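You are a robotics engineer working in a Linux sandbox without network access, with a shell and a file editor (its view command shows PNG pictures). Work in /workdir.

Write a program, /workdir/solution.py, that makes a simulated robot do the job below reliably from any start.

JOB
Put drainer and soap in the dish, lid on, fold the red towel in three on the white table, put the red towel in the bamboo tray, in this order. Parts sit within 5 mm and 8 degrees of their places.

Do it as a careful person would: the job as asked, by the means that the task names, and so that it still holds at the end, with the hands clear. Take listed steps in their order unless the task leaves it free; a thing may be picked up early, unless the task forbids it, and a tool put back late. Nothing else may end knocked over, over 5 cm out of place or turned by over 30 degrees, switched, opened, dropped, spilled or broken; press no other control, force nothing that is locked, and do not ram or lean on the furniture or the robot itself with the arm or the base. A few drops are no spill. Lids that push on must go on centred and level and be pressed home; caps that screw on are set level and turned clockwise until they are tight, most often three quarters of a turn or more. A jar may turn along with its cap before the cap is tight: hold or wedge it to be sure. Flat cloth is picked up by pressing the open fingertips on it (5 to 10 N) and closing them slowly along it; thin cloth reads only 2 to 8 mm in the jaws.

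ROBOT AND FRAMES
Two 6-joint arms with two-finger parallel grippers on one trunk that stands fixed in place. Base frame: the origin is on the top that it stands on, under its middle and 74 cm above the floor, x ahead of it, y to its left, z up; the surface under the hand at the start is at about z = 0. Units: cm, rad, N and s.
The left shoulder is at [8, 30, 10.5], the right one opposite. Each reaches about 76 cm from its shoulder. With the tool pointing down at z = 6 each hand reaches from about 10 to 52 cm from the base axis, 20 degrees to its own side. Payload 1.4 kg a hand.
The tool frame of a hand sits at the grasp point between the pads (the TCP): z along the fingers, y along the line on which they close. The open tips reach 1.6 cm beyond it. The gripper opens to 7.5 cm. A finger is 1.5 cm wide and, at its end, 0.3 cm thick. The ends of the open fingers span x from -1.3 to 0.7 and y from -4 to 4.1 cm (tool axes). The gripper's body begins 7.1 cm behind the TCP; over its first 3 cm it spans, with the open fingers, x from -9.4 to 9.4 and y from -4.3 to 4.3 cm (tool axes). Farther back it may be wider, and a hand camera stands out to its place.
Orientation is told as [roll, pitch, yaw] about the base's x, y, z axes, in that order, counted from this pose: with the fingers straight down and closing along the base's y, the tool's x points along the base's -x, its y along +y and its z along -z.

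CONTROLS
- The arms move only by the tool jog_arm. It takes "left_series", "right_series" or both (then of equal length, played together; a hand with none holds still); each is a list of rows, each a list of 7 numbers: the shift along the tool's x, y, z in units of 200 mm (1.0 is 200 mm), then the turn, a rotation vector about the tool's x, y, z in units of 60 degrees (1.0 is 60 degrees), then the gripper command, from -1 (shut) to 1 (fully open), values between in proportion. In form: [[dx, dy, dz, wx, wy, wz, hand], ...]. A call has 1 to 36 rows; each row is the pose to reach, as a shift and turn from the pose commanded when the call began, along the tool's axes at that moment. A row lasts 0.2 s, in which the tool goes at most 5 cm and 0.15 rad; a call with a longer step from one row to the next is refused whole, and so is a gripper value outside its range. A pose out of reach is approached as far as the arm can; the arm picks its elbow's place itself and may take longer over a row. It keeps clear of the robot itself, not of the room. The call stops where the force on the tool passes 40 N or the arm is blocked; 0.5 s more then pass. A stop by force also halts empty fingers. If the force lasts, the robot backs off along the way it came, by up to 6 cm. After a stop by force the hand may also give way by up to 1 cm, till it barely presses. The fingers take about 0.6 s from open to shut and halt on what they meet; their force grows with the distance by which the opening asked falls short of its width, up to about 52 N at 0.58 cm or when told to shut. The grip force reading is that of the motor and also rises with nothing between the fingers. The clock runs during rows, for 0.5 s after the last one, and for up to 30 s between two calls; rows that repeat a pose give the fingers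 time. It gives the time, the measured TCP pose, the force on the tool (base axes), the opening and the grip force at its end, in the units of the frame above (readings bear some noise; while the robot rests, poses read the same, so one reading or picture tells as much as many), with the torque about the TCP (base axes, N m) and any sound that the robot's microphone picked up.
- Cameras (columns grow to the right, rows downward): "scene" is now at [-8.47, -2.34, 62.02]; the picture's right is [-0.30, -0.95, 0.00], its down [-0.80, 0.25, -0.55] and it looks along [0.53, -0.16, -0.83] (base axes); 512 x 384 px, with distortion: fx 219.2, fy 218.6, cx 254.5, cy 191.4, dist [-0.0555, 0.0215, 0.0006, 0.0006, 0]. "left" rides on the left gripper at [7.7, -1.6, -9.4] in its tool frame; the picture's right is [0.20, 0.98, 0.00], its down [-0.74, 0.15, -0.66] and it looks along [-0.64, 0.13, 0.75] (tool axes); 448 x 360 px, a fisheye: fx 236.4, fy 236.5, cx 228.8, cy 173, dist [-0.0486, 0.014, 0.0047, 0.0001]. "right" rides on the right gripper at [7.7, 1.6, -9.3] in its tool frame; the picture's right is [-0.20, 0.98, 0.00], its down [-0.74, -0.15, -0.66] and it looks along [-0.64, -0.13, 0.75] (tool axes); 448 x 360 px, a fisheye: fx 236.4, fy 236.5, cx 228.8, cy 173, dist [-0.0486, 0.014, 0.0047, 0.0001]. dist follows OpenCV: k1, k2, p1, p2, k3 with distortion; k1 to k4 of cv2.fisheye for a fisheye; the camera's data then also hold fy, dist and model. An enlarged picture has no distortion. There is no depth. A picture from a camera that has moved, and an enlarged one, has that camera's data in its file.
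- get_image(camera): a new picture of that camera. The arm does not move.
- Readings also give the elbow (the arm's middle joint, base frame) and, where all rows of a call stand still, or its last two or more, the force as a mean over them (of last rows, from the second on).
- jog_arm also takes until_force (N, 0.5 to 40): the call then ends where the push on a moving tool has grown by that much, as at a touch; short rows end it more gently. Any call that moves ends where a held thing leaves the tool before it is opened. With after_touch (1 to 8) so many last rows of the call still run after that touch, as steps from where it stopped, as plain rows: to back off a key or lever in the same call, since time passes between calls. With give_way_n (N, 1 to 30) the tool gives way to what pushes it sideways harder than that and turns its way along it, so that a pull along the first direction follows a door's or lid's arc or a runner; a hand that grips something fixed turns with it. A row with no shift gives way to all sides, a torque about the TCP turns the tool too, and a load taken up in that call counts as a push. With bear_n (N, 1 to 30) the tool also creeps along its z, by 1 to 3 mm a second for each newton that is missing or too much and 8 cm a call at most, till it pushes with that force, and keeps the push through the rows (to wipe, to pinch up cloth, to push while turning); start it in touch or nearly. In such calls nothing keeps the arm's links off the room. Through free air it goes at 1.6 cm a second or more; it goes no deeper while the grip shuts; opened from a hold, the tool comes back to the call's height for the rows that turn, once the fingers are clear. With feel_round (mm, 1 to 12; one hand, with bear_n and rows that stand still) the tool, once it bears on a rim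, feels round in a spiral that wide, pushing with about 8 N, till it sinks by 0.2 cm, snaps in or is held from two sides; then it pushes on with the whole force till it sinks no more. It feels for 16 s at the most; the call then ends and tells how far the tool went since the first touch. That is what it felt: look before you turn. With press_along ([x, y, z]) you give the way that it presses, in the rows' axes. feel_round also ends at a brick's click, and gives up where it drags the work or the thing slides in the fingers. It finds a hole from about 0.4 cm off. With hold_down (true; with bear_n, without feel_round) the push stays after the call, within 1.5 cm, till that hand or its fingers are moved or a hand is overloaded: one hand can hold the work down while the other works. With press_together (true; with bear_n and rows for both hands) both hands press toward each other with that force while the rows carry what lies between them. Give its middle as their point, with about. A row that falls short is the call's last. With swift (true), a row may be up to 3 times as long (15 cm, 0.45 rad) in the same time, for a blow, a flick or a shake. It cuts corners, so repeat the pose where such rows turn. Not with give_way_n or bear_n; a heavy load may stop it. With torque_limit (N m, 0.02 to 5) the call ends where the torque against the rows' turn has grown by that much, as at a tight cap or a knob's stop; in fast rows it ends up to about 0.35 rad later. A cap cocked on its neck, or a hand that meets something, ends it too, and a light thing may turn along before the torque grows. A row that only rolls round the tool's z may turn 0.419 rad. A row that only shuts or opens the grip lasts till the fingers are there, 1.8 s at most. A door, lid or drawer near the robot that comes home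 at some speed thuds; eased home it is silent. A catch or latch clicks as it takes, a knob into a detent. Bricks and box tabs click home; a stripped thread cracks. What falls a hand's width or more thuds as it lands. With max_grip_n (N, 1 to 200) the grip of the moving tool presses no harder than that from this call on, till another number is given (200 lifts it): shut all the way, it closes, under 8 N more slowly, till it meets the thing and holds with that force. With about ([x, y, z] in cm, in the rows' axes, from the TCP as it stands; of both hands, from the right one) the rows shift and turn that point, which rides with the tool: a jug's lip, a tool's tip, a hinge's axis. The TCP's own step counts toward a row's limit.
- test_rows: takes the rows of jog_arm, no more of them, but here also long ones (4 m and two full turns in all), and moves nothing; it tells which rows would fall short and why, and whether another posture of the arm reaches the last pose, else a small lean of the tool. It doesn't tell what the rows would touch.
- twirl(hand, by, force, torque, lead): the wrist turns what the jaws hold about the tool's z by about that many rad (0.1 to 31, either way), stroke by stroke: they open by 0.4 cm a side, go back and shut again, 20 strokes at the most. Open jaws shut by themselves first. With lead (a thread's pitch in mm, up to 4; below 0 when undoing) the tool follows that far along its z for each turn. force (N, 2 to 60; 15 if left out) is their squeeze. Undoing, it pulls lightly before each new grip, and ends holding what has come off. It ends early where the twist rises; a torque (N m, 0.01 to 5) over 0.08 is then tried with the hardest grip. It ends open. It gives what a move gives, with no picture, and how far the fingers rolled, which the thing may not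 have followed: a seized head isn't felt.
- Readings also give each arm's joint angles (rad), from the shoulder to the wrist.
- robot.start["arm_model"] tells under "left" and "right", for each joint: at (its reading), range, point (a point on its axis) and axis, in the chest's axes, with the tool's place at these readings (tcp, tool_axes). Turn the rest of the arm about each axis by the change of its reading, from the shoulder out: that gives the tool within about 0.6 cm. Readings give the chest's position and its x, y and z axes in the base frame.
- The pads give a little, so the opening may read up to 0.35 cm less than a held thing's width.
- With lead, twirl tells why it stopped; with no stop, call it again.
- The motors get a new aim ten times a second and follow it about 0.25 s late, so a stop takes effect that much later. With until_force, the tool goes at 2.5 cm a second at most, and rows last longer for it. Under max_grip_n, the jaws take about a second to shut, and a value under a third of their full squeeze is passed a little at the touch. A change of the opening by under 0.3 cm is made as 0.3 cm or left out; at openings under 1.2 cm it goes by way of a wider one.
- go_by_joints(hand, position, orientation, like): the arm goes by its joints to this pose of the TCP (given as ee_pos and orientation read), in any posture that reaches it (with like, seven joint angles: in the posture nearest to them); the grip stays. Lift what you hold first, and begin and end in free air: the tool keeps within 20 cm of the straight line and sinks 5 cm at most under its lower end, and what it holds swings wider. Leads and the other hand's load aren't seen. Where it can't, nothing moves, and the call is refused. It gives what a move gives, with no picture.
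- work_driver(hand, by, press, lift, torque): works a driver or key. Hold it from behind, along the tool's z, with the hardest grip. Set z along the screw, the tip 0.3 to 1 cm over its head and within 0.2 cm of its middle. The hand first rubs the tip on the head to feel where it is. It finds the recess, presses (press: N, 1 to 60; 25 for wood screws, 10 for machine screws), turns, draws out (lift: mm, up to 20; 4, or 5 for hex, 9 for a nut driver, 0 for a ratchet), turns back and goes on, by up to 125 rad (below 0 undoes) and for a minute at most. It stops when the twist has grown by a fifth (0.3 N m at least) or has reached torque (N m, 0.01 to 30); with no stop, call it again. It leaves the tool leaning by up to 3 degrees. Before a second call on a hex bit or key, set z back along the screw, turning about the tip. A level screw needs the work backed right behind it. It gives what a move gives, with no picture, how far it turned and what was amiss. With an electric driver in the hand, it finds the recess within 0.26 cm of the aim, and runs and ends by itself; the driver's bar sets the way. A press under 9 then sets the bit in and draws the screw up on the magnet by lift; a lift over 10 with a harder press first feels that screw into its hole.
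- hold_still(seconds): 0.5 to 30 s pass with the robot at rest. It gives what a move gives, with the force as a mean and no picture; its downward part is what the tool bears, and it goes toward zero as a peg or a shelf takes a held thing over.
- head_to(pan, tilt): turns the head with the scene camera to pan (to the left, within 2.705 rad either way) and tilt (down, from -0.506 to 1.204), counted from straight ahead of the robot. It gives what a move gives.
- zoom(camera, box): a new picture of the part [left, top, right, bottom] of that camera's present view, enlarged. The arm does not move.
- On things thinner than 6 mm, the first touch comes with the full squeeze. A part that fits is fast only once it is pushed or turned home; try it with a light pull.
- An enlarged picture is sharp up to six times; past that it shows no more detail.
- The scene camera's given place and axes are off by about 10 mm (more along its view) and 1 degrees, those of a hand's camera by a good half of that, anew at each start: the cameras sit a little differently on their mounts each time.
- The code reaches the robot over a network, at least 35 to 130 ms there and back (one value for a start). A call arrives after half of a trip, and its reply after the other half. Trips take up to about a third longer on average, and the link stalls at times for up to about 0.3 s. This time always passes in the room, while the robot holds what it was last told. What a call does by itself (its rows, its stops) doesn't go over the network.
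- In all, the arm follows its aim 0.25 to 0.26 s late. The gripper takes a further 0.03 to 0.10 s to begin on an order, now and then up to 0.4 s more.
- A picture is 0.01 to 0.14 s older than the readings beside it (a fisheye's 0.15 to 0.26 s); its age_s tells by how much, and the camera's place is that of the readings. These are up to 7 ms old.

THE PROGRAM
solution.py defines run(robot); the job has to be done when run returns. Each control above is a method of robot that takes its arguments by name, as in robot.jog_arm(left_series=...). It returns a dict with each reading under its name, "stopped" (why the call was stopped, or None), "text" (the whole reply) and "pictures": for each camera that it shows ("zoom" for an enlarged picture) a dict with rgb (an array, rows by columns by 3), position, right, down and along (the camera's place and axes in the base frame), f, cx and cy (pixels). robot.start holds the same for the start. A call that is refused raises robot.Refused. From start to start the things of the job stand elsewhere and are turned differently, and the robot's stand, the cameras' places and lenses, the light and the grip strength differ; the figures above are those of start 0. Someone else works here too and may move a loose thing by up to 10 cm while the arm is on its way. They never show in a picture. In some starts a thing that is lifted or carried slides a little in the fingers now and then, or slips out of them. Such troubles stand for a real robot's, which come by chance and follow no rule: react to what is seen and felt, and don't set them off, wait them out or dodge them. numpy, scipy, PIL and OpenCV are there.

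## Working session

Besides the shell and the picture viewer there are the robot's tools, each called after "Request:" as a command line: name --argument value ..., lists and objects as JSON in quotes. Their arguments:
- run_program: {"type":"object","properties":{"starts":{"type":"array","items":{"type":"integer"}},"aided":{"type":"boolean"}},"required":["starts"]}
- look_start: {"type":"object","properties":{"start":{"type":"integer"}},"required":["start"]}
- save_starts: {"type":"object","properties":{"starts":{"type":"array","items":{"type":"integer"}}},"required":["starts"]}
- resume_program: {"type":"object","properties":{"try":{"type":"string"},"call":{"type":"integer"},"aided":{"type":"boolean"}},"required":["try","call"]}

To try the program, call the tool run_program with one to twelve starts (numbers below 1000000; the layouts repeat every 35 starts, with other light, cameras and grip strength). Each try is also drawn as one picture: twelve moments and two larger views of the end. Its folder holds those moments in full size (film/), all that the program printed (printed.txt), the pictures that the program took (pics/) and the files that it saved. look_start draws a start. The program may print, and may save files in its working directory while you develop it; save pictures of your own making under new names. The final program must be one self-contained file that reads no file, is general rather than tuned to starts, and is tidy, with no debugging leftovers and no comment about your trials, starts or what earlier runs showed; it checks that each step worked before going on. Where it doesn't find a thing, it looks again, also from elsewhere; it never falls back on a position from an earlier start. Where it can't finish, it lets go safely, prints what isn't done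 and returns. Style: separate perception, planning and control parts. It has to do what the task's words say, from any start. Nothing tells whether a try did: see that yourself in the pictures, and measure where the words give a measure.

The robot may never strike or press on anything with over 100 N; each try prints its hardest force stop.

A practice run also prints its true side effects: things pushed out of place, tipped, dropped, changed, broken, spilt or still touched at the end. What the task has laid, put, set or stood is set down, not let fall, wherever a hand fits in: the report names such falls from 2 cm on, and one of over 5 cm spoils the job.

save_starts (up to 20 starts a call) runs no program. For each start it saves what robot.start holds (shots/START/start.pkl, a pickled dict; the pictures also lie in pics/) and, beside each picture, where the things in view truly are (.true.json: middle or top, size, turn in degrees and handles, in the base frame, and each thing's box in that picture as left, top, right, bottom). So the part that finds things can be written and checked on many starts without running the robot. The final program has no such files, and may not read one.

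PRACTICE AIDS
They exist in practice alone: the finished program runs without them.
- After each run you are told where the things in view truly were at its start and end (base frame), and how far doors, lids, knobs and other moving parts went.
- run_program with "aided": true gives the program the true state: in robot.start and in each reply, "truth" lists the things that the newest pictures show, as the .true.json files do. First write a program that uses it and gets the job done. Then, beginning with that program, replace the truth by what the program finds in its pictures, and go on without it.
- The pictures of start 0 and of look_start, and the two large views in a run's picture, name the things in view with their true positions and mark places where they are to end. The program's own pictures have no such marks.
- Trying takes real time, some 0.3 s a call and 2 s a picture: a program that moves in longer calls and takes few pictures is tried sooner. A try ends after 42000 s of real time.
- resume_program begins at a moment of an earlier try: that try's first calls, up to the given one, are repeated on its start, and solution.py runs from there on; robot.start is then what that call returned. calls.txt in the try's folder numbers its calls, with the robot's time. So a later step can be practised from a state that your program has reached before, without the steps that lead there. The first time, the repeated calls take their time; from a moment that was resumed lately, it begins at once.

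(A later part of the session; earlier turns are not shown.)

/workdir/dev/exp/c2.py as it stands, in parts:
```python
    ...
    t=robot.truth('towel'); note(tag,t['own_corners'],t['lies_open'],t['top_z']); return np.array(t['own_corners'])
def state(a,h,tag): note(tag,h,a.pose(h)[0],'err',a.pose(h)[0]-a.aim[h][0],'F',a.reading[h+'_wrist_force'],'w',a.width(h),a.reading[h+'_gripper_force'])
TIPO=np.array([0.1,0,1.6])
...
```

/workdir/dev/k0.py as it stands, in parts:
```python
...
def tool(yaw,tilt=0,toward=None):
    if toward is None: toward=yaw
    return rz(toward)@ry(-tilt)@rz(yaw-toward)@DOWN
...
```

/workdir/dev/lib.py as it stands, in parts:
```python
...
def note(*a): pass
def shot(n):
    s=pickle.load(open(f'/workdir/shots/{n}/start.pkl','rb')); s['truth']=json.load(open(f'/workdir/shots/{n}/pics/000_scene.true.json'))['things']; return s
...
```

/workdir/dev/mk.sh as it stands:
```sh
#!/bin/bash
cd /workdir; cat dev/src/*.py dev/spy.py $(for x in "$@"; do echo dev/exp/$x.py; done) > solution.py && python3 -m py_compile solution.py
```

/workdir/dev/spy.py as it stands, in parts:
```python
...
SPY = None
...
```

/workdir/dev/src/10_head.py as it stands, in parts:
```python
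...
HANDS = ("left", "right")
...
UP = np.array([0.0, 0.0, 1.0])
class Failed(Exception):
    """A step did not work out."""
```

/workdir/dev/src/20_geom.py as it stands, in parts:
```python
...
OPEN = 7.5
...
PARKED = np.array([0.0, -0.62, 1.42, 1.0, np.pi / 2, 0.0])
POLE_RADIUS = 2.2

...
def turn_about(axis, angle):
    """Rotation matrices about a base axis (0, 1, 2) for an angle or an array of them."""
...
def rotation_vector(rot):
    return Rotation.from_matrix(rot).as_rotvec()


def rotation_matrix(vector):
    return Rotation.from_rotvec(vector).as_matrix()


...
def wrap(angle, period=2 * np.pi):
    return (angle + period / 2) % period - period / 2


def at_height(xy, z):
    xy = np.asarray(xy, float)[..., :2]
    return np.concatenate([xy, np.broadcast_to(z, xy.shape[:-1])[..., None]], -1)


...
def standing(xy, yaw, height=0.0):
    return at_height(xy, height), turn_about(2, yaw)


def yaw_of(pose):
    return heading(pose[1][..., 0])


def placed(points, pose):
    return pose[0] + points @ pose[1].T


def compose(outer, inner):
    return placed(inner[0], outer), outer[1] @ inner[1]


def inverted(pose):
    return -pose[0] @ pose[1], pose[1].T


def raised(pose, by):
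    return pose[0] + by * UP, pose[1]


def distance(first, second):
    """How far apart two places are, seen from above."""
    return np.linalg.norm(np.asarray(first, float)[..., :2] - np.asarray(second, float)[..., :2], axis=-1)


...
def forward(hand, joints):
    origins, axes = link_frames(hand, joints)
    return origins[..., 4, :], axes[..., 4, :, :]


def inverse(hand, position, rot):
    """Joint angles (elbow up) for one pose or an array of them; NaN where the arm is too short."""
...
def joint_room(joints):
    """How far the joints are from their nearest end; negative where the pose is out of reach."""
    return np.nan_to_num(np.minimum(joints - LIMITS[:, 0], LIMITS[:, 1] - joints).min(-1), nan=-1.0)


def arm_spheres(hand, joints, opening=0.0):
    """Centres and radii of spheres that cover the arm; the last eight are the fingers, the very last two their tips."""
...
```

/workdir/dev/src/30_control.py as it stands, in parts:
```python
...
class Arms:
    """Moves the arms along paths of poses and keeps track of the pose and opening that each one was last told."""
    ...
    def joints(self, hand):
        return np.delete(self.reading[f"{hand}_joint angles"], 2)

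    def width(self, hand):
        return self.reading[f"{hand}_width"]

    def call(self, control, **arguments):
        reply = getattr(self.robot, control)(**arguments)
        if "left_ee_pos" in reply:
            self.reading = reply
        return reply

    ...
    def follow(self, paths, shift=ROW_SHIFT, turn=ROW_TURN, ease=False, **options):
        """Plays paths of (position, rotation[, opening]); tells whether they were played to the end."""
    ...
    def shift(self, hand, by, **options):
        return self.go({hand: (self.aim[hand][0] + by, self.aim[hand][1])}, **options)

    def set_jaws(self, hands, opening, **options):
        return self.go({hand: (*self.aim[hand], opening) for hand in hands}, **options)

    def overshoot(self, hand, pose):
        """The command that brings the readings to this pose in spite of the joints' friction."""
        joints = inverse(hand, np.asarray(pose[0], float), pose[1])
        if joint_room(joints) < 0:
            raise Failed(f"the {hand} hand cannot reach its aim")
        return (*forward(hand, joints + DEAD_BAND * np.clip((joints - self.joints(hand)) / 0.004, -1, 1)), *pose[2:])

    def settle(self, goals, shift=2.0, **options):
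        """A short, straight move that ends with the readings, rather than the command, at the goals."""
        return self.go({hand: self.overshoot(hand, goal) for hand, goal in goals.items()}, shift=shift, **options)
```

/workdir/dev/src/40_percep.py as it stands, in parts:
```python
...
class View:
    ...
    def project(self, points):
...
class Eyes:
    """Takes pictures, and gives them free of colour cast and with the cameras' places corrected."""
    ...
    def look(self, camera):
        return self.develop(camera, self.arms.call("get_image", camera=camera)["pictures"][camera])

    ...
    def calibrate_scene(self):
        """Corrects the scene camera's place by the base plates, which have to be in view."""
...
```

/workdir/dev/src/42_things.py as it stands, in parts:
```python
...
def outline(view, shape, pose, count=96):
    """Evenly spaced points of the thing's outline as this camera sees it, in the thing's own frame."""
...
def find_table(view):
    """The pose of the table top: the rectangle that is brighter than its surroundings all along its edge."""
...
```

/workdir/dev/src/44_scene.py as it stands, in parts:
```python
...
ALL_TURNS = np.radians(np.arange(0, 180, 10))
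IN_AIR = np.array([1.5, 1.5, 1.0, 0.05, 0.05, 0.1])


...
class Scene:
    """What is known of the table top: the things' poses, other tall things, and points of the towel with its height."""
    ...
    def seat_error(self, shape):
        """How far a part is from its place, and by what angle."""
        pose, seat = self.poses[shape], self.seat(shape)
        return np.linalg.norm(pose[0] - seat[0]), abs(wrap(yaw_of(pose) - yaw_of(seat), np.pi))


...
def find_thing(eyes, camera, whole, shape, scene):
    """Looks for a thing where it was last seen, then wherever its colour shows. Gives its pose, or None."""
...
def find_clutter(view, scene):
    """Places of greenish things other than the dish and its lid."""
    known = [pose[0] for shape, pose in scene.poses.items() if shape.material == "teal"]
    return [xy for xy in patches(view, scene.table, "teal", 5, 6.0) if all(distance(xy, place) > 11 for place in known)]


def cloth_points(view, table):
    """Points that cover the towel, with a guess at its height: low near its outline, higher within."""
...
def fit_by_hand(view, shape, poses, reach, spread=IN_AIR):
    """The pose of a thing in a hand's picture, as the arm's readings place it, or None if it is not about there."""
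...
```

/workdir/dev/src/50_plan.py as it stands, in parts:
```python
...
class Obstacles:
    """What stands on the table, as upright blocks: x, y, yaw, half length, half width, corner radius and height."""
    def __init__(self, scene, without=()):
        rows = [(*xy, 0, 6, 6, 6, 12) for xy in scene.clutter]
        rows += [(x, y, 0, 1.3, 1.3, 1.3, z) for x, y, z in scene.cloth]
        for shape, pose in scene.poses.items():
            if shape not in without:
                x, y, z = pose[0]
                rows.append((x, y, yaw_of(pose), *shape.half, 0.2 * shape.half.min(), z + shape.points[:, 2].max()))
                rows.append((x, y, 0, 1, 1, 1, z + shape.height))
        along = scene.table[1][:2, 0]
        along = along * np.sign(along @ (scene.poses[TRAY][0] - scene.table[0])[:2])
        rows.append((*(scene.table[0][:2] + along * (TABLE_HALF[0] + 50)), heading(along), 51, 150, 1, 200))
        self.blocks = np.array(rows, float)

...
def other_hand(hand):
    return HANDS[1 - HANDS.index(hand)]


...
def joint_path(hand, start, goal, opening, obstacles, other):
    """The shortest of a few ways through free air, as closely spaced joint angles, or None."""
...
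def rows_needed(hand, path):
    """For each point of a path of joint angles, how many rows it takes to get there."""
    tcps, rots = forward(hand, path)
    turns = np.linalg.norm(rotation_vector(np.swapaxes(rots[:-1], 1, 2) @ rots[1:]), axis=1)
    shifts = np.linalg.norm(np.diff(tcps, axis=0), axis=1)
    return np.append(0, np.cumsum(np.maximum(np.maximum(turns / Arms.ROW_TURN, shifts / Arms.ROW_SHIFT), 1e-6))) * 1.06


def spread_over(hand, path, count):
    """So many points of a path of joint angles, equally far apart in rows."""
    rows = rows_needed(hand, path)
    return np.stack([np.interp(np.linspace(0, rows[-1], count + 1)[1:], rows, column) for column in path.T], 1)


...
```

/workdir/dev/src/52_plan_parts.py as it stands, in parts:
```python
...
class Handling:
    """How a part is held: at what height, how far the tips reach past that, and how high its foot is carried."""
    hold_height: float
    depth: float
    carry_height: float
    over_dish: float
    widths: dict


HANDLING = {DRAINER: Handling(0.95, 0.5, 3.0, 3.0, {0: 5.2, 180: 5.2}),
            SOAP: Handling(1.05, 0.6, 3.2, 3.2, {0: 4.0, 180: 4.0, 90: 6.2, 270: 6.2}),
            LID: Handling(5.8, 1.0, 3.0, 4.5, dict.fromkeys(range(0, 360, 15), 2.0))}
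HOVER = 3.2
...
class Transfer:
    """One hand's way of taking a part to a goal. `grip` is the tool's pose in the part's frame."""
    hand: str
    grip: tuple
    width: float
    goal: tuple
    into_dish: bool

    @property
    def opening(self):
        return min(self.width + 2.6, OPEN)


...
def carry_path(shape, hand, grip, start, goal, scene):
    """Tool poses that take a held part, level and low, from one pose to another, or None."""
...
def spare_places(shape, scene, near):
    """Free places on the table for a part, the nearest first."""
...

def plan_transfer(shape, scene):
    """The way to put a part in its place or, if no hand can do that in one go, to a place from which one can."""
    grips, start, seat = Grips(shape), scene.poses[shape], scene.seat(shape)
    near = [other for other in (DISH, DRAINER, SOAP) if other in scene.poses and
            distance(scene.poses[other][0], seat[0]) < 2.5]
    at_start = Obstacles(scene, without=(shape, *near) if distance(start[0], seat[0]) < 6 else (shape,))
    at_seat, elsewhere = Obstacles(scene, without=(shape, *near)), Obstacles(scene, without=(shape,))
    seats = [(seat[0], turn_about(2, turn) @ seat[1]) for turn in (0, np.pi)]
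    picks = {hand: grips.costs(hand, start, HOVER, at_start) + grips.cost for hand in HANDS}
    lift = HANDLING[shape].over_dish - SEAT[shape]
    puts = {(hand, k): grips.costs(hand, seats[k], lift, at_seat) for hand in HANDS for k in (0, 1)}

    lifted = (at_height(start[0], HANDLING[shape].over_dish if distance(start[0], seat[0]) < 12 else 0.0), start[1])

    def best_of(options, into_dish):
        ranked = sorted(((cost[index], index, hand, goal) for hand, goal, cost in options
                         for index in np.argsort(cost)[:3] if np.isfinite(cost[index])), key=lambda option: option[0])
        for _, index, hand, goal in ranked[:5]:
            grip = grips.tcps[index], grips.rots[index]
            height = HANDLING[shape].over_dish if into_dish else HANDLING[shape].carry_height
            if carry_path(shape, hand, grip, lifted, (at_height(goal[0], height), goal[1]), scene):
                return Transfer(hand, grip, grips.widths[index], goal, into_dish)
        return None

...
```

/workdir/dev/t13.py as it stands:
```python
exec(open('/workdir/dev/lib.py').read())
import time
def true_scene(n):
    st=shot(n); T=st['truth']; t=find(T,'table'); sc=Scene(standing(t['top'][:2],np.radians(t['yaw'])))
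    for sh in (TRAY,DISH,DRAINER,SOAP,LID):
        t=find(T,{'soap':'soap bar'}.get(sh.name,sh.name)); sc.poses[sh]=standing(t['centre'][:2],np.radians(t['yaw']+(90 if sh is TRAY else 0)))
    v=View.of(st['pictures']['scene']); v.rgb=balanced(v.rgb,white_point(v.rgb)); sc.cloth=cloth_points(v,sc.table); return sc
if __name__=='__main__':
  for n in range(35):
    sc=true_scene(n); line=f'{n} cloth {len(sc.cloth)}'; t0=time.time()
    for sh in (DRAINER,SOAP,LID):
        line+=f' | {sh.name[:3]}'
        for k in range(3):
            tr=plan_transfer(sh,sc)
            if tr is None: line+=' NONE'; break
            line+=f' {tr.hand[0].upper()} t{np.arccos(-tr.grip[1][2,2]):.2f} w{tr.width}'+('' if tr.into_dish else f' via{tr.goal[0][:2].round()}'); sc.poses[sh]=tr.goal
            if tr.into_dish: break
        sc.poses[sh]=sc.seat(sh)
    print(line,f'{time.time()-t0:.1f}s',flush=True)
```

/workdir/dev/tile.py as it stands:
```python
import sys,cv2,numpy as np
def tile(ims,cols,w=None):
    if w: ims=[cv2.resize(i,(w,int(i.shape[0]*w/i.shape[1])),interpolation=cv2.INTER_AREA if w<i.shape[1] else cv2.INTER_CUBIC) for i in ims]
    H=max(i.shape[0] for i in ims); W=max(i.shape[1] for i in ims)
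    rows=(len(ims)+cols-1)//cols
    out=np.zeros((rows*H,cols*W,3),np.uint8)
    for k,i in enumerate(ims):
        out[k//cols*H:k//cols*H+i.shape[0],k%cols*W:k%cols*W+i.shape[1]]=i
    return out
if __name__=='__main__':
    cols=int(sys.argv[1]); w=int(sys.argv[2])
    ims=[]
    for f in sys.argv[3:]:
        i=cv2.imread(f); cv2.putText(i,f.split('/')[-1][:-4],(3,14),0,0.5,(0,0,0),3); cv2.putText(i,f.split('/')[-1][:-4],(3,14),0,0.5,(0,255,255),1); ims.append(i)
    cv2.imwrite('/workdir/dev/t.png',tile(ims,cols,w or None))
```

View /workdir/start0/pics/000_scene.png

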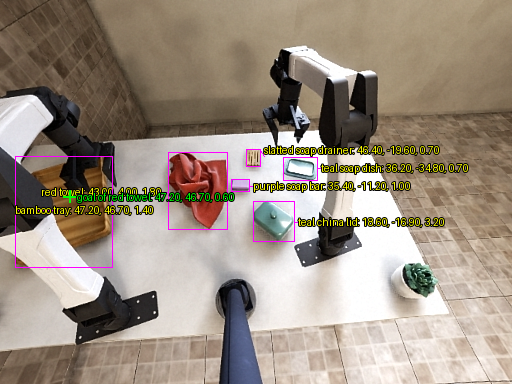

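```bash
cd /workdir
python3 - <<'EOF'
import re
p='dev/src/52_plan_parts.py'; s=open(p).read()
s=s.replace('''def plan_transfer(shape, scene):
    """The way to put a part in its place or, if no hand can do that in one go, to a place from which one can."""
''','''def plan_transfer(shape, scene):
    """The way to move a part on, if need be with the hand brushing the towel."""
    for share in (1.0, 0.6, 0.2):
        transfer = transfer_among(shape, replace(scene, cloth=scene.cloth * [1, 1, share] - (1 - share) * UP))
        if transfer:
            return transfer
    raise Failed(f"no hand can move the {shape.name}")


def transfer_among(shape, scene):
    """The way to put a part in its place or, if no hand can do that in one go, to a place from which one can."""
''')
s=s.replace('''    goal: tuple
    into_dish: bool
''','''    goal: tuple
    into_dish: bool
    scene: Scene
''').replace("return Transfer(hand, grip, grips.widths[index], goal, into_dish)","return Transfer(hand, grip, grips.widths[index], goal, into_dish, scene)")
open(p,'w').write(s)
EOF
cat > dev/src/60_job.py <<'EOF'


# ======================================================================================================================
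# The job: getting about and looking round
# ======================================================================================================================

class Workplace:
    """The robot at its table: moves the hands through free air and keeps the scene up to date."""

    HEAD_TILT = 1.0
    VIEWPOINTS = ((0.0, 0.0), (0.9, 0.0), (-0.5, 0.0), (0.9, -0.6), (0.9, 0.6))

    def __init__(self, robot):
        self.arms = Arms(robot)
        self.eyes = Eyes(self.arms)
        self.scene = None
        self.pan = None

    def begin(self):
        """Draws both arms back, sets the scene camera right and finds the table."""
        self.play({hand: np.linspace(self.arms.joints(hand), PARKED, 30) for hand in HANDS}, OPEN)
        self.turn_head(0.0)
        if not self.eyes.calibrate_scene():
            self.eyes.calibrate_scene()
        self.scene = Scene(find_table(self.eyes.look("scene")))
        note('table', self.scene.table[0], np.degrees(yaw_of(self.scene.table)), self.eyes.correction['scene'])

    def turn_head(self, pan):
        if pan != self.pan:
            self.arms.call("head_to", pan=pan, tilt=self.HEAD_TILT)
            self.pan = pan

    def play(self, paths, opening):
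        """Moves the arms together along paths of joint angles."""
        count = int(max(rows_needed(hand, path)[-1] for hand, path in paths.items())) + 1
        poses = {hand: [(*forward(hand, joints), opening) for joints in spread_over(hand, path, count)]
                 for hand, path in paths.items()}
        if not self.arms.follow(poses):
            raise Failed("an arm was stopped on its way")

    def travel(self, hand, joints, opening, scene=None):
        """Takes an empty hand to these joint angles, round all that is known to be in the way."""
        start, other = inverse(hand, *self.arms.aim[hand]), other_hand(hand)
        start = self.arms.joints(hand) if joint_room(start) < -0.05 else start
        if np.abs(joints - start).max() > 0.03:
            path = joint_path(hand, start, joints, opening, Obstacles(scene or self.scene),
                              arm_spheres(other, self.arms.joints(other), OPEN))
            if path is None:
                raise Failed(f"the {hand} arm finds no free way")
            self.play({hand: path}, opening)

    def park(self, swing=0.0):
        """Draws the arms back, swung outward by this angle, the one that is farther from there first."""
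        goal = PARKED - [swing, 0, 0, 0, 0, 0]
        for hand in sorted(HANDS, key=lambda hand: -np.abs(self.arms.joints(hand) - goal).sum()):
            self.travel(hand, goal, OPEN)

    def survey(self, shapes):
        """Finds these things and the towel; what doesn't show is looked for past the arms and with other cameras."""
        missing = list(shapes)
        for swing, pan in self.VIEWPOINTS:
            self.park(swing)
            self.turn_head(pan)
            for camera in ("scene", *HANDS):
                whole = self.eyes.look(camera)
                for shape in list(missing):
                    pose = find_thing(self.eyes, camera, whole, shape, self.scene)
                    if pose is not None:
                        self.scene.poses[shape] = pose
                        missing.remove(shape)
                if (camera, swing) == ("scene", 0.0):
                    self.scene.cloth = cloth_points(whole, self.scene.table)
                    self.scene.clutter = find_clutter(whole, self.scene)
                if not missing:
                    return
        raise Failed(f"the {missing[0].name} is nowhere to be seen")


# ======================================================================================================================
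# The job: the soap dish
# ======================================================================================================================

class Assembly:
    """Puts the drainer, the soap and the lid in their places."""

    GRIP_FORCE = 25

    def __init__(self, workplace):
        self.place, self.arms, self.eyes = workplace, workplace.arms, workplace.eyes
        self.held = None

    def run(self):
        self.place.survey((TRAY, DISH, LID, SOAP, DRAINER))
        for shape in (DRAINER, SOAP, LID):
            for _ in range(6):
                try:
                    self.move(shape)
                except Failed as reason:
                    note('failed', reason)
                    self.let_go(shape)
                self.place.survey([DISH] + [part for part in (LID, SOAP, DRAINER)[:3 - (DRAINER, SOAP, LID).index(shape)]])
                off, turned = self.place.scene.seat_error(shape)
                note('seat error', shape.name, off, np.degrees(turned), truth_error(shape))
                if off < 0.45 and turned < 0.12:
                    break
            else:
                raise Failed(f"the {shape.name} is not in its place")

    def move(self, shape):
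        transfer = plan_transfer(shape, self.place.scene)
        note('plan', shape.name, transfer.hand, np.arccos(-transfer.grip[1][2, 2]), transfer.width, transfer.into_dish)
        self.take(shape, transfer)
        if transfer.into_dish:
            self.seat(shape, transfer)
        else:
            self.set_aside(shape, transfer, transfer.goal)

    def take(self, shape, transfer):
        """Grips the part where the hand's camera shows it, and lifts it."""
        hand, poses = transfer.hand, dict(transfer.scene.poses)
        hover = raised(compose(poses[shape], transfer.grip), HOVER)
        self.place.travel(hand, inverse(hand, *hover), OPEN, transfer.scene)
        for reach, height in ((2.0, 1.3), (0.0, 0.0)):
            poses[shape] = fit_by_hand(self.eyes.look(hand), shape, poses, reach)
            if poses[shape] is None:
                raise Failed(f"the {shape.name} is not where it was seen")
            self.arms.settle({hand: (*raised(compose(poses[shape], transfer.grip), height), transfer.opening)})
        note('at grip', self.arms.pose(hand)[0] - compose(poses[shape], transfer.grip)[0])
        self.arms.set_jaws([hand], 0.0, max_grip_n=self.GRIP_FORCE)
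        self.held = transfer
        self.check_hold(shape)
        start = transfer.scene.poses[shape]
        near_dish = distance(start[0], poses[DISH][0]) < 12
        height = HANDLING[shape].over_dish if near_dish else HANDLING[shape].carry_height
        self.arms.settle({hand: raised(self.arms.pose(hand), height - start[0][2])})
        self.check_hold(shape)
        self.measure_grip(shape, self.eyes.look(hand))

    def check_hold(self, shape):
        note('width', self.arms.width(self.held.hand), self.arms.reading[self.held.hand + '_gripper_force'])
        if abs(self.arms.width(self.held.hand) - self.held.width + 0.1) > 0.6:
            raise Failed(f"the {shape.name} is not held as it should be")

    def held_pose(self):
        return compose(self.arms.pose(self.held.hand), inverted(self.held.grip))

    def measure_grip(self, shape, view):
        """Corrects the grip by where the picture shows the part in the fingers."""
        pose = fit_by_hand(view, shape, {**self.held.scene.poses, shape: self.held_pose()}, 0.0, IN_HAND)
        if pose is None:
            raise Failed(f"the {shape.name} has shifted in the fingers")
        self.held.grip = compose(inverted(pose), self.arms.pose(self.held.hand))

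    def carry(self, shape, goal):
        held = self.held
        path = carry_path(shape, held.hand, held.grip, self.held_pose(), goal, held.scene)
        if path is None:
            raise Failed(f"there is no way to carry the {shape.name}")
        self.arms.follow({held.hand: path[:-1] + [self.arms.overshoot(held.hand, path[-1])][:0] + path[-1:]}, shift=3.0)
        self.check_hold(shape)

    def seat(self, shape, transfer):
        """Carries the part over the dish, lines it up by the hand's camera, and sets it down."""
        hand, handling = transfer.hand, HANDLING[shape]
        self.carry(shape, (at_height(transfer.goal[0], handling.over_dish), transfer.goal[1]))
        dish = transfer.scene.poses[DISH]
        for reach, height in ((1.6, handling.over_dish), (0.0, handling.low), (0.0, handling.low), (0.0, handling.let_go)):
            view = self.eyes.look(hand)
            self.measure_grip(shape, view)
            dish = fit_by_hand(view, DISH, {DISH: dish, shape: self.held_pose()}, reach)
            if dish is None:
                raise Failed("the dish is not where it was seen")
            note('relative', compose(inverted(dish), self.held_pose())[0], np.degrees(rotation_vector(compose(inverted(dish), self.held_pose())[1])), 'true', truth_error(shape))
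            self.arms.settle({hand: lined_up(self.arms.pose(hand), self.held_pose(), dish, height)}, shift=1.0)
        view = self.eyes.look(hand)
        self.measure_grip(shape, view)
        dish = fit_by_hand(view, DISH, {DISH: dish, shape: self.held_pose()}, 0.0) or dish
        note('relative', compose(inverted(dish), self.held_pose())[0], np.degrees(rotation_vector(compose(inverted(dish), self.held_pose())[1])), 'true', truth_error(shape), self.arms.reading[hand + '_wrist_force'])
        self.release()
        self.place.scene.poses[shape] = transfer.goal
        self.eyes.look(hand)

    def set_aside(self, shape, transfer, goal):
        self.carry(shape, (at_height(goal[0], HANDLING[shape].carry_height), goal[1]))
        self.arms.settle({transfer.hand: compose(raised(goal, -0.4), transfer.grip)}, shift=1.0)
        self.release()
        self.place.scene.poses[shape] = goal

    def release(self):
        hand, opening, self.held = self.held.hand, self.held.opening, None
        self.arms.set_jaws([hand], opening, max_grip_n=200)
        self.arms.shift(hand, (HOVER + 1) * UP, shift=1.5)

    def let_go(self, shape):
        """After a mishap: sets down what is still in the fingers, on a free place nearby."""
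        if self.held and self.arms.width(self.held.hand) > 1.0:
            now = self.held_pose()
            scene = replace(self.held.scene, poses={**self.held.scene.poses, shape: now})
            for xy in spare_places(shape, scene, now[0])[:20]:
                try:
                    return self.set_aside(shape, self.held, standing(xy, yaw_of(now)))
                except Failed:
                    continue
        if self.held:
            self.release()
EOF
python3 - <<'EOF'
p='/workdir/dev/src/52_plan_parts.py'; s=open(p).read()
s=s.replace('''    over_dish: float
    widths: dict
''','''    over_dish: float
    low: float
    let_go: float
    widths: dict
''')
s=s.replace("Handling(0.95, 0.5, 3.0, 3.0, {","Handling(0.95, 0.5, 3.0, 3.0, 1.7, 0.95, {").replace("Handling(1.05, 0.6, 3.2, 3.2, {","Handling(1.05, 0.6, 3.2, 3.2, 2.3, 1.6, {").replace("Handling(5.8, 1.0, 3.0, 4.5, dict","Handling(5.8, 1.0, 3.0, 4.5, 1.9, 0.1, dict")
s+='''

def lined_up(tool, part, dish, height):
    """The tool's pose that brings the held part square over the dish; all three poses are as one picture shows them."""
    local = compose(inverted(dish), part)
    level = turn_about(2, yaw_of(dish))
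    spin = -wrap(yaw_of(local), np.pi)
    lean = np.cross(local[1][:, 2], UP)
    lean *= max(1 - 0.04 / max(np.linalg.norm(lean), 1e-6), 0)
    turn = level @ turn_about(2, spin) @ rotation_matrix(lean) @ level.T
    return part[0] + level @ (height * UP - local[0]) + turn @ (tool[0] - part[0]), turn @ tool[1]
'''
open(p,'w').write(s)
p='/workdir/dev/src/44_scene.py'; s=open(p).read()
s=s.replace("IN_AIR = np.array([1.5, 1.5, 1.0, 0.05, 0.05, 0.1])","IN_AIR = np.array([1.5, 1.5, 1.0, 0.05, 0.05, 0.1])\nIN_HAND = np.array([0.5, 0.5, 0.4, 0.04, 0.04, 0.05])")
open(p,'w').write(s)
p='/workdir/dev/src/50_plan.py'; s=open(p).read()
s=s.replace('''        along = scene.table[1][:2, 0]
        along = along * np.sign(along @ (scene.poses[TRAY][0] - scene.table[0])[:2])
''','''        along = scene.table[1][:2, 0]
        along = along * np.sign(along @ (scene.poses[TRAY][0] - scene.table[0])[:2] if TRAY in scene.poses else along[1])
''')
open(p,'w').write(s)
EOF
cat >> dev/spy.py <<'EOF'
def keep_fit(view, shape, pose, hidden):
    im = np.ascontiguousarray((np.clip(view.rgb, 0, 1) * 255).astype(np.uint8)[..., ::-1]); hid = view.hidden | hidden
    im[hid] = im[hid] * 0.7 + np.array([60, 0, 0]); im = cv2.resize(im, None, fx=1.5, fy=1.5, interpolation=cv2.INTER_CUBIC)
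    for p in view.project(placed(outline(view, shape, pose), pose)) * 1.5 + 0.25:
        if np.all(np.abs(p) < 3000): cv2.circle(im, tuple((p * 16).astype(int).tolist()), 16, (0, 0, 255), -1, cv2.LINE_AA, 4)
    cv2.imwrite(f'{len(SPY.log):03d}_{shape.name}.jpg', im)
def true_thing(shape):
    key = {'soap': 'soap bar'}.get(shape.name, shape.name)
    return next((t for n, t in SPY.truths.items() if key in n and 'inside' not in n and 'goal' not in n), None)
def truth_error(shape):
    t, d = true_thing(shape), true_thing(DISH)
    if t is None or d is None: return None
    e = (np.array(t['centre']) - d['centre']) @ turn_about(2, np.radians(d['yaw']))
    return [*e[:2], t['centre'][2] - shape.height / 2, wrap(t['yaw'] - d['yaw'], 180)]
EOF
cat > dev/exp/p1.py <<'EOF'
@guarded
def run(robot):
    place=Workplace(robot); place.begin(); Assembly(place).run()
EOF
dev/mk.sh p1 && cat > /tmp/a.py <<'EOF'
exec(open('/workdir/dev/lib.py').read())
print(forward('left',PARKED))
st=shot(0)
for t in st['truth']: print(t)
EOF
python3 /tmp/a.py; time python3 dev/t13.py
```

```text
(array([28.46, 30.  , 43.59]), array([[-0.23,  0.  ,  0.97],
       [ 0.  ,  1.  ,  0.  ],
       [-0.97,  0.  , -0.23]]))
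{'name': 'teal soap dish', 'centre': [36.2, -34.8, 0.7], 'size': [12.4, 9.2, 1.3], 'yaw': 57.0, 'tilt': 0, 'foot_top_z': [0.0, 1.3], 'box': [283, 157, 317, 180]}
{'name': 'slatted soap drainer', 'centre': [46.4, -19.6, 0.7], 'size': [8.4, 5.2, 1.3], 'yaw': 160.0, 'tilt': 0, 'foot_top_z': [0.0, 1.3], 'box': [246, 149, 260, 166]}
{'name': 'purple soap bar', 'centre': [35.4, -11.2, 1.0], 'size': [6.2, 4.0, 1.9], 'yaw': -110.0, 'tilt': 0, 'foot_top_z': [0.0, 1.9], 'box': [231, 179, 249, 191]}
{'name': 'teal china lid', 'centre': [18.6, -16.9, 3.2], 'size': [11.4, 8.2, 6.3], 'yaw': -149.0, 'tilt': 0, 'foot_top_z': [0.0, 6.3], 'box': [253, 201, 294, 241]}
{'name': 'red towel', 'centre': [43.0, 4.0, 1.8], 'corners': [[26.3, 5.7, 1.8], [22.4, 2.6, 0.5], [48.8, -9.4, 0.3], [56.0, 10.4, 0.3]], 'top_z': 5.8, 'own_corners': [[56.0, 10.4, 0.3], [40.1, 10.7, 0.3], [22.4, 2.6, 0.5], [48.8, -9.4, 0.3]], 'lies_open': 0.33, 'box': [168, 152, 227, 229]}
{'name': 'white table', 'top': [31.8, 7.7, 0.0], 'size': [138.0, 70.0], 'yaw': 76.0}
{'name': 'bamboo tray inside', 'top': [47.2, 46.7, 0.6], 'size': [23.0, 35.0], 'yaw': 97.0}
{'name': 'bamboo tray', 'centre': [47.2, 46.7, 1.4], 'size': [25.0, 37.0, 2.8], 'yaw': 97.0, 'tilt': 0, 'foot_top_z': [0.0, 2.8], 'box': [15, 156, 112, 267]}
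0 cloth 108 | dra R t0.00 w5.2 | soa R t0.00 w4.0 | lid R t0.00 w2.0 0.3s
1 cloth 102 | dra R t0.00 w5.2 | soa R t0.15 w4.0 | lid R t0.00 w2.0 0.3s
2 cloth 109 | dra R t0.00 w5.2 | soa R t0.00 w4.0 | lid R t0.00 w2.0 0.3s
3 cloth 104 | dra R t0.00 w5.2 | soa R t0.37 w4.0 | lid R t0.07 w2.0 0.2s
4 cloth 97 | dra R t0.00 w5.2 | soa R t0.07 w4.0 | lid R t0.00 w2.0 0.3s
5 cloth 98 | dra R t0.00 w5.2 | soa R t0.00 w4.0 | lid R t0.15 w2.0 0.2s
6 cloth 109 | dra R t0.00 w5.2 | soa L t0.52 w6.2 | lid R t0.00 w2.0 0.3s
7 cloth 91 | dra R t0.00 w5.2 | soa R t0.15 w4.0 | lid R t0.00 w2.0 0.2s
8 cloth 115 | dra R t0.00 w5.2 | soa R t0.60 w6.2 | lid R t0.00 w2.0 10.1s
9 cloth 98 | dra R t0.07 w5.2 | soa R t0.15 w4.0 | lid R t0.00 w2.0 0.2s
10 cloth 96 | dra R t0.45 w5.2 | soa L t0.30 w4.0 via[38. -8.] R t0.00 w4.0 | lid R t0.07 w2.0 4.2s
11 cloth 95 | dra R t0.15 w5.2 | soa R t0.00 w4.0 | lid R t0.00 w2.0 0.2s
12 cloth 110 | dra R t0.00 w5.2 | soa R t0.00 w4.0 | lid R t0.00 w2.0 0.3s
13 cloth 127 | dra R t0.00 w5.2 | soa R t0.00 w4.0 | lid R t0.07 w2.0 0.3s
14 cloth 95 | dra R t0.00 w5.2 | soa R t0.00 w4.0 | lid R t0.00 w2.0 0.3s
15 cloth 93 | dra R t0.00 w5.2 | soa R t0.00 w4.0 | lid R t0.00 w2.0 0.3s
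16 cloth 96 | dra R t0.30 w5.2 | soa R t0.15 w4.0 | lid R t0.22 w2.0 0.1s
17 cloth 101 | dra R t0.00 w5.2 | soa R t0.08 w4.0 | lid R t0.00 w2.0 0.2s
18 cloth 109 | dra R t0.00 w5.2 | soa R t0.00 w4.0 | lid R t0.00 w2.0 0.5s
19 cloth 90 | dra R t0.37 w5.2 | soa R t0.15 w4.0 | lid R t0.15 w2.0 0.2s
20 cloth 117 | dra R t0.00 w5.2 | soa R t0.00 w4.0 | lid R t0.00 w2.0 0.3s
21 cloth 94 | dra R t0.00 w5.2 | soa R t0.00 w4.0 | lid R t0.00 w2.0 0.3s
22 cloth 111 | dra R t0.22 w5.2 | soa R t0.00 w4.0 | lid R t0.00 w2.0 0.2s
23 cloth 106 | dra R t0.00 w5.2 | soa R t0.00 w4.0 | lid R t0.00 w2.0 0.2s
24 cloth 116 | dra R t0.00 w5.2 | soa R t0.00 w4.0 | lid R t0.00 w2.0 0.2s
25 cloth 98 | dra L t0.52 w5.2 via[ 30. -12.] R t0.00 w5.2 | soa R t0.00 w4.0 | lid R t0.00 w2.0 5.5s
26 cloth 88 | dra R t0.00 w5.2 | soa L t0.00 w4.0 | lid R t0.00 w2.0 0.4s
27 cloth 111 | dra R t0.07 w5.2 | soa R t0.07 w4.0 | lid R t0.00 w2.0 0.2s
28 cloth 92 | dra R t0.00 w5.2 | soa R t0.00 w4.0 | lid R t0.00 w2.0 0.4s
29 cloth 96 | dra R t0.00 w5.2 | soa R t0.15 w4.0 | lid R t0.00 w2.0 0.2s
30 cloth 99 | dra R t0.30 w5.2 | soa R t0.00 w4.0 | lid R t0.00 w2.0 0.3s
31 cloth 120 | dra R t0.00 w5.2 | soa L t0.00 w4.0 | lid R t0.07 w2.0 0.5s
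32 cloth 99 | dra R t0.22 w5.2 | soa R t0.00 w4.0 | lid R t0.00 w2.0 0.2s
33 cloth 90 | dra R t0.52 w5.2 | soa R t0.45 w4.0 | lid R t0.52 w2.0 0.1s
34 cloth 118 | dra R t0.00 w5.2 | soa R t0.37 w6.2 | lid R t0.00 w2.0 0.2s
real	0m30.274s
user	0m28.479s
sys	0m1.692s
```

```bash
cd /workdir && python3 - <<'EOF'
p='/workdir/dev/src/60_job.py'; s=open(p).read()
old=s[s.index("    def survey(self, shapes):"):s.index("# ======================================================================================================================\n# The job: the soap dish")]
new='''    def viewpoints(self):
        """Brings one camera after another into place: the head's past the arms, then those of the hands."""
        for swing, pan in ((0.0, 0.0), (0.9, 0.0), (-0.5, 0.0), (0.9, -0.6), (0.9, 0.6)):
            self.park(swing)
            self.turn_head(pan)
            yield "scene"
        for hand, swing in itertools.product(HANDS[::-1], (0.8, 0.0, -0.8)):
            self.park()
            self.travel(hand, LOOKOUT - [swing, 0, 0, 0, 0, 0], OPEN)
            yield hand

    def survey(self, shapes):
        """Finds these things and the towel, from as many viewpoints as it takes."""
        missing = list(shapes)
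        for count, camera in enumerate(self.viewpoints()):
            whole = self.eyes.look(camera)
            for shape in list(missing):
                pose = find_thing(self.eyes, camera, whole, shape, self.scene)
                if pose is not None:
                    self.scene.poses[shape] = pose
                    missing.remove(shape)
            if count == 0:
                self.scene.cloth = cloth_points(whole, self.scene.table)
                self.scene.clutter = find_clutter(whole, self.scene)
            if not missing:
                return
        raise Failed(f"the {missing[0].name} is nowhere to be seen")


'''
s=s.replace(old,new).replace("    VIEWPOINTS = ((0.0, 0.0), (0.9, 0.0), (-0.5, 0.0), (0.9, -0.6), (0.9, 0.6))\n","")
s=s.replace("path[:-1] + [self.arms.overshoot(held.hand, path[-1])][:0] + path[-1:]","path")
open(p,'w').write(s)
p='/workdir/dev/src/20_geom.py'; s=open(p).read()
s=s.replace("POLE_RADIUS = 2.2","LOOKOUT = np.array([0.0, 0.1, 1.25, 1.5, np.pi / 2, 0.0])\nPOLE_RADIUS = 2.2")
open(p,'w').write(s)
EOF
dev/mk.sh p1 && cat > /tmp/a.py <<'EOF'
exec(open('/workdir/dev/lib.py').read())
print(forward('left',LOOKOUT))
EOF
python3 /tmp/a.py; python3 dev/fake.py 0 2>&1 | head -40
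```

```text
(array([35.91, 30.  , 23.69]), array([[-0.96,  0.  ,  0.29],
       [ 0.  ,  1.  ,  0.  ],
       [-0.29,  0.  , -0.96]]))
9 2s/3 table [29.87,8.88,0.0] 77.00 [0.0,0.0,0.0,0.0,0.0,0.0]
11 2s/3 found tray 0.41 [45.03,46.64,-0.0]
13 2s/3 found dish 0.88 [35.36,-33.11,-0.0]
15 2s/3 found lid 0.75 [17.81,-15.7,0.0]
16 2s/3 found soap 1.00 [34.49,-10.44,0.0]
18 2s/4 found drainer 0.48 [72.38,22.48,0.0]
18 2s/14 failed no hand can move the drainer
20 2s/14 found dish 0.90 [35.33,-33.16,-0.0]
23 2s/14 found lid 0.75 [17.81,-15.71,0.0]
24 2s/14 found soap 1.00 [34.48,-10.44,0.0]
27 2s/15 found drainer 0.48 [72.38,22.5,0.0]
27 2s/15 seat error drainer 66.87 22.15 [18.30,-0.28,0.05,-77.00]
27 2s/25 failed no hand can move the drainer
29 2s/26 found dish 0.90 [35.33,-33.16,-0.0]
32 2s/26 found lid 0.75 [17.81,-15.71,0.0]
33 2s/26 found soap 1.00 [34.48,-10.44,0.0]
36 2s/26 found drainer 0.48 [72.38,22.5,0.0]
36 2s/26 seat error drainer 66.87 22.15 [18.30,-0.28,0.05,-77.00]
36 2s/37 failed no hand can move the drainer
38 2s/37 found dish 0.90 [35.33,-33.16,-0.0]
41 2s/37 found lid 0.75 [17.81,-15.71,0.0]
42 2s/37 found soap 1.00 [34.48,-10.44,0.0]
45 2s/38 found drainer 0.48 [72.38,22.5,0.0]
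45 2s/38 seat error drainer 66.87 22.15 [18.30,-0.28,0.05,-77.00]
45 2s/48 failed no hand can move the drainer
47 2s/48 found dish 0.90 [35.33,-33.16,-0.0]
50 2s/48 found lid 0.75 [17.81,-15.71,0.0]
51 2s/48 found soap 1.00 [34.48,-10.44,0.0]
54 2s/49 found drainer 0.48 [72.38,22.5,0.0]
54 2s/49 seat error drainer 66.87 22.15 [18.30,-0.28,0.05,-77.00]
54 2s/59 failed no hand can move the drainer
56 2s/59 found dish 0.90 [35.33,-33.16,-0.0]
59 2s/60 found lid 0.75 [17.81,-15.71,0.0]
60 2s/60 found soap 1.00 [34.48,-10.44,0.0]
63 2s/60 found drainer 0.48 [72.38,22.5,0.0]
63 2s/60 seat error drainer 66.87 22.15 [18.30,-0.28,0.05,-77.00]
63 2s/70 failed no hand can move the drainer
65 2s/70 found dish 0.90 [35.33,-33.16,-0.0]
68 2s/71 found lid 0.75 [17.81,-15.71,0.0]
69 2s/71 found soap 1.00 [34.48,-10.44,0.0]
```

Request:
run_program --starts '[0,1,2,3,4,5]' --aided true

```text
start 0: the program ran to its end; ended at 330 s after 430 calls; force stops 0; side effects: welcome dish is still touched; picture: runs/018_start0/film.png
truly, at the start (base frame, cm): teal soap dish middle [36.2, -34.8, 0.7], turned 57.0 degrees; slatted soap drainer middle [46.4, -19.6, 0.7], turned 160.0 degrees; purple soap bar middle [35.4, -11.2, 1.0], turned -110.0 degrees; teal china lid middle [18.6, -16.9, 3.2], turned -149.0 degrees; red towel middle [43.0, 4.0, 1.8], its own corners [[56.0, 10.4, 0.3], [40.1, 10.7, 0.3], [22.4, 2.6, 0.5], [48.8, -9.4, 0.3]], 33% lying open; white table top [31.8, 7.7, 0.0], turned 76.0 degrees; bamboo tray inside top [47.2, 46.7, 0.6], turned 97.0 degrees; bamboo tray middle [47.2, 46.7, 1.4], turned 97.0 degrees
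truly, at the end (base frame, cm): teal soap dish middle [26.2, -7.8, 21.7], turned 44.0 degrees; slatted soap drainer middle [25.6, -8.2, 22.1], turned -136.0 degrees; purple soap bar middle [35.4, -11.2, 1.0], turned -110.0 degrees; teal china lid middle [18.6, -16.9, 3.2], turned -149.0 degrees; red towel middle [43.0, 4.0, 1.8], its own corners [[56.0, 10.4, 0.3], [40.1, 10.7, 0.3], [22.4, 2.6, 0.5], [48.8, -9.4, 0.3]], 33% lying open; white table top [31.8, 7.7, 0.0], turned 76.0 degrees; bamboo tray inside top [47.2, 46.7, 0.6], turned 97.0 degrees

start 1: the program ran to its end; ended at 78 s after 91 calls; force stops 0; side effects: none; picture: runs/018_start1/film.png
truly, at the start (base frame, cm): teal soap dish middle [29.5, -15.7, 0.7], turned 160.0 degrees; slatted soap drainer middle [28.7, 4.7, 0.7], turned 119.0 degrees; purple soap bar middle [47.3, -7.7, 1.0], turned 30.0 degrees; teal china lid middle [14.7, 13.3, 3.2], turned -87.0 degrees; red towel middle [52.7, 8.2, 2.0], its own corners [[66.3, 2.8, 0.7], [55.3, 14.6, 0.3], [37.9, 21.7, 1.7], [48.6, -3.7, 0.3]], 29% lying open; white table top [45.7, 22.0, 0.0], turned 32.0 degrees; bamboo tray inside top [78.5, 42.1, 0.6], turned 44.0 degrees; bamboo tray middle [78.5, 42.1, 1.4], turned 44.0 degrees
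truly, at the end (base frame, cm): teal soap dish middle [29.3, -15.4, 0.7], turned 161.0 degrees; slatted soap drainer middle [29.4, -15.7, 1.3], turned -19.0 degrees; purple soap bar middle [29.3, -15.6, 2.9], turned -20.0 degrees; teal china lid middle [29.2, -15.2, 3.7], turned -19.0 degrees; red towel middle [52.6, 8.2, 2.0], its own corners [[66.3, 2.8, 0.8], [55.3, 14.6, 0.3], [37.9, 21.7, 1.7], [48.6, -3.7, 0.3]], 29% lying open; white table top [45.7, 22.0, 0.0], turned 32.0 degrees; bamboo tray inside top [78.5, 42.1, 0.6], turned 44.0 degrees

start 2: the program ran to its end; ended at 235 s after 181 calls; force stops 0; side effects: welcome dish is still touched; picture: runs/018_start2/film.png
truly, at the start (base frame, cm): teal soap dish middle [20.4, -21.2, 0.7], turned -87.0 degrees; slatted soap drainer middle [21.9, 5.6, 0.7], turned 129.0 degrees; purple soap bar middle [42.7, -1.4, 1.0], turned -75.0 degrees; teal china lid middle [10.0, -7.6, 3.2], turned -128.0 degrees; red towel middle [35.0, 20.1, 2.0], its own corners [[46.5, 28.5, 2.3], [32.3, 26.8, 0.3], [16.9, 23.0, 4.4], [39.8, 7.5, 0.3]], 29% lying open; white table top [27.0, 24.4, 0.0], turned 56.0 degrees; bamboo tray inside top [55.7, 54.8, 0.6], turned 52.0 degrees; bamboo tray middle [55.7, 54.8, 1.4], turned 52.0 degrees
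truly, at the end (base frame, cm): teal soap dish middle [19.9, -48.4, 42.2], turned 117.0 degrees; slatted soap drainer middle [19.5, -47.8, 41.8], turned -63.0 degrees; purple soap bar middle [42.7, -1.4, 1.0], turned -75.0 degrees; teal china lid middle [10.0, -7.6, 3.2], turned -128.0 degrees; red towel middle [35.0, 20.1, 2.0], its own corners [[46.5, 28.5, 2.3], [32.3, 26.8, 0.3], [16.9, 23.0, 4.4], [39.8, 7.5, 0.3]], 29% lying open; white table top [27.0, 24.4, 0.0], turned 56.0 degrees; bamboo tray inside top [55.7, 54.8, 0.6], turned 52.0 degrees

start 3: the program ran to its end; ended at 74 s after 90 calls; force stops 0; side effects: none; picture: runs/018_start3/film.png
truly, at the start (base frame, cm): teal soap dish middle [30.4, -19.6, 0.7], turned 174.0 degrees; slatted soap drainer middle [43.7, -16.0, 0.7], turned 56.0 degrees; purple soap bar middle [50.6, -0.8, 1.0], turned -154.0 degrees; teal china lid middle [48.5, -35.7, 3.2], turned 175.0 degrees; red towel middle [35.9, 7.8, 2.0], its own corners [[48.0, 16.0, 0.9], [32.0, 13.4, 0.3], [16.5, 4.5, 2.7], [43.4, -2.6, 0.3]], 29% lying open; white table top [24.8, 5.7, 0.0], turned 89.0 degrees; bamboo tray inside top [37.3, 33.7, 0.6], turned 97.0 degrees; bamboo tray middle [37.3, 33.7, 1.4], turned 97.0 degrees
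truly, at the end (base frame, cm): teal soap dish middle [30.3, -18.9, 0.7], turned 173.0 degrees; slatted soap drainer middle [30.2, -19.0, 1.3], turned -6.0 degrees; purple soap bar middle [30.4, -18.8, 2.9], turned 174.0 degrees; teal china lid middle [30.5, -18.7, 3.7], turned 173.0 degrees; red towel middle [35.9, 7.8, 2.0], its own corners [[48.0, 16.0, 0.9], [32.0, 13.4, 0.3], [16.5, 4.5, 2.7], [43.4, -2.6, 0.3]], 29% lying open; white table top [24.8, 5.7, 0.0], turned 89.0 degrees; bamboo tray inside top [37.3, 33.7, 0.6], turned 97.0 degrees

start 4: the program ran to its end; ended at 334 s after 311 calls; force stops 0; side effects: welcome dish is still touched; picture: runs/018_start4/film.png
truly, at the start (base frame, cm): teal soap dish middle [34.1, -27.7, 0.7], turned 71.0 degrees; slatted soap drainer middle [32.9, -40.6, 0.7], turned -3.0 degrees; purple soap bar middle [48.1, -9.6, 1.0], turned 65.0 degrees; teal china lid middle [17.7, -12.4, 3.2], turned -131.0 degrees; red towel middle [34.2, 5.8, 2.0], its own corners [[47.5, 10.2, 0.8], [32.1, 12.5, 0.3], [25.8, 12.1, 3.2], [38.1, -6.6, 0.3]], 27% lying open; white table top [26.8, 7.5, 0.0], turned 76.0 degrees; bamboo tray inside top [36.1, 45.9, 0.6], turned 88.0 degrees; bamboo tray middle [36.1, 45.9, 1.4], turned 88.0 degrees
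truly, at the end (base frame, cm): teal soap dish middle [26.9, -8.8, 21.4], turned 44.0 degrees; slatted soap drainer middle [26.4, -9.2, 21.8], turned 44.0 degrees; purple soap bar middle [48.1, -9.6, 1.0], turned 65.0 degrees; teal china lid middle [17.7, -12.4, 3.2], turned -131.0 degrees; red towel middle [34.2, 5.8, 2.0], its own corners [[47.5, 10.2, 0.8], [32.1, 12.5, 0.3], [25.8, 12.1, 3.2], [38.1, -6.6, 0.3]], 27% lying open; white table top [26.8, 7.5, 0.0], turned 76.0 degrees; bamboo tray inside top [36.1, 45.9, 0.6], turned 88.0 degrees

start 5: the program ran to its end; ended at 369 s after 347 calls; force stops 0; side effects: welcome dish is still touched; picture: runs/018_start5/film.png
truly, at the start (base frame, cm): teal soap dish middle [21.1, -16.4, 0.7], turned 158.0 degrees; slatted soap drainer middle [41.8, -44.5, 0.7], turned -177.0 degrees; purple soap bar middle [36.4, -21.0, 1.0], turned -88.0 degrees; teal china lid middle [50.3, -22.2, 3.2], turned 103.0 degrees; red towel middle [35.7, 5.6, 2.0], its own corners [[49.5, 8.9, 0.4], [34.1, 12.3, 0.3], [28.0, 11.3, 3.3], [37.4, -7.2, 0.3]], 26% lying open; white table top [30.7, 6.9, 0.0], turned 77.0 degrees; bamboo tray inside top [40.4, 37.5, 0.6], turned 59.0 degrees; bamboo tray middle [40.4, 37.5, 1.4], turned 59.0 degrees
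truly, at the end (base frame, cm): teal soap dish middle [29.4, -29.8, 41.2], turned -172.0 degrees; slatted soap drainer middle [28.7, -29.9, 40.9], turned -172.0 degrees; purple soap bar middle [36.4, -21.0, 1.0], turned -88.0 degrees; teal china lid middle [50.3, -22.2, 3.2], turned 103.0 degrees; red towel middle [35.7, 5.6, 2.0], its own corners [[49.5, 8.9, 0.4], [34.1, 12.3, 0.3], [28.0, 11.3, 3.3], [37.4, -7.2, 0.3]], 26% lying open; white table top [30.7, 6.9, 0.0], turned 77.0 degrees; bamboo tray inside top [40.4, 37.5, 0.6], turned 59.0 degrees; bamboo tray middle [40.4, 37.5, 1.4], turned 59.0 degrees
```

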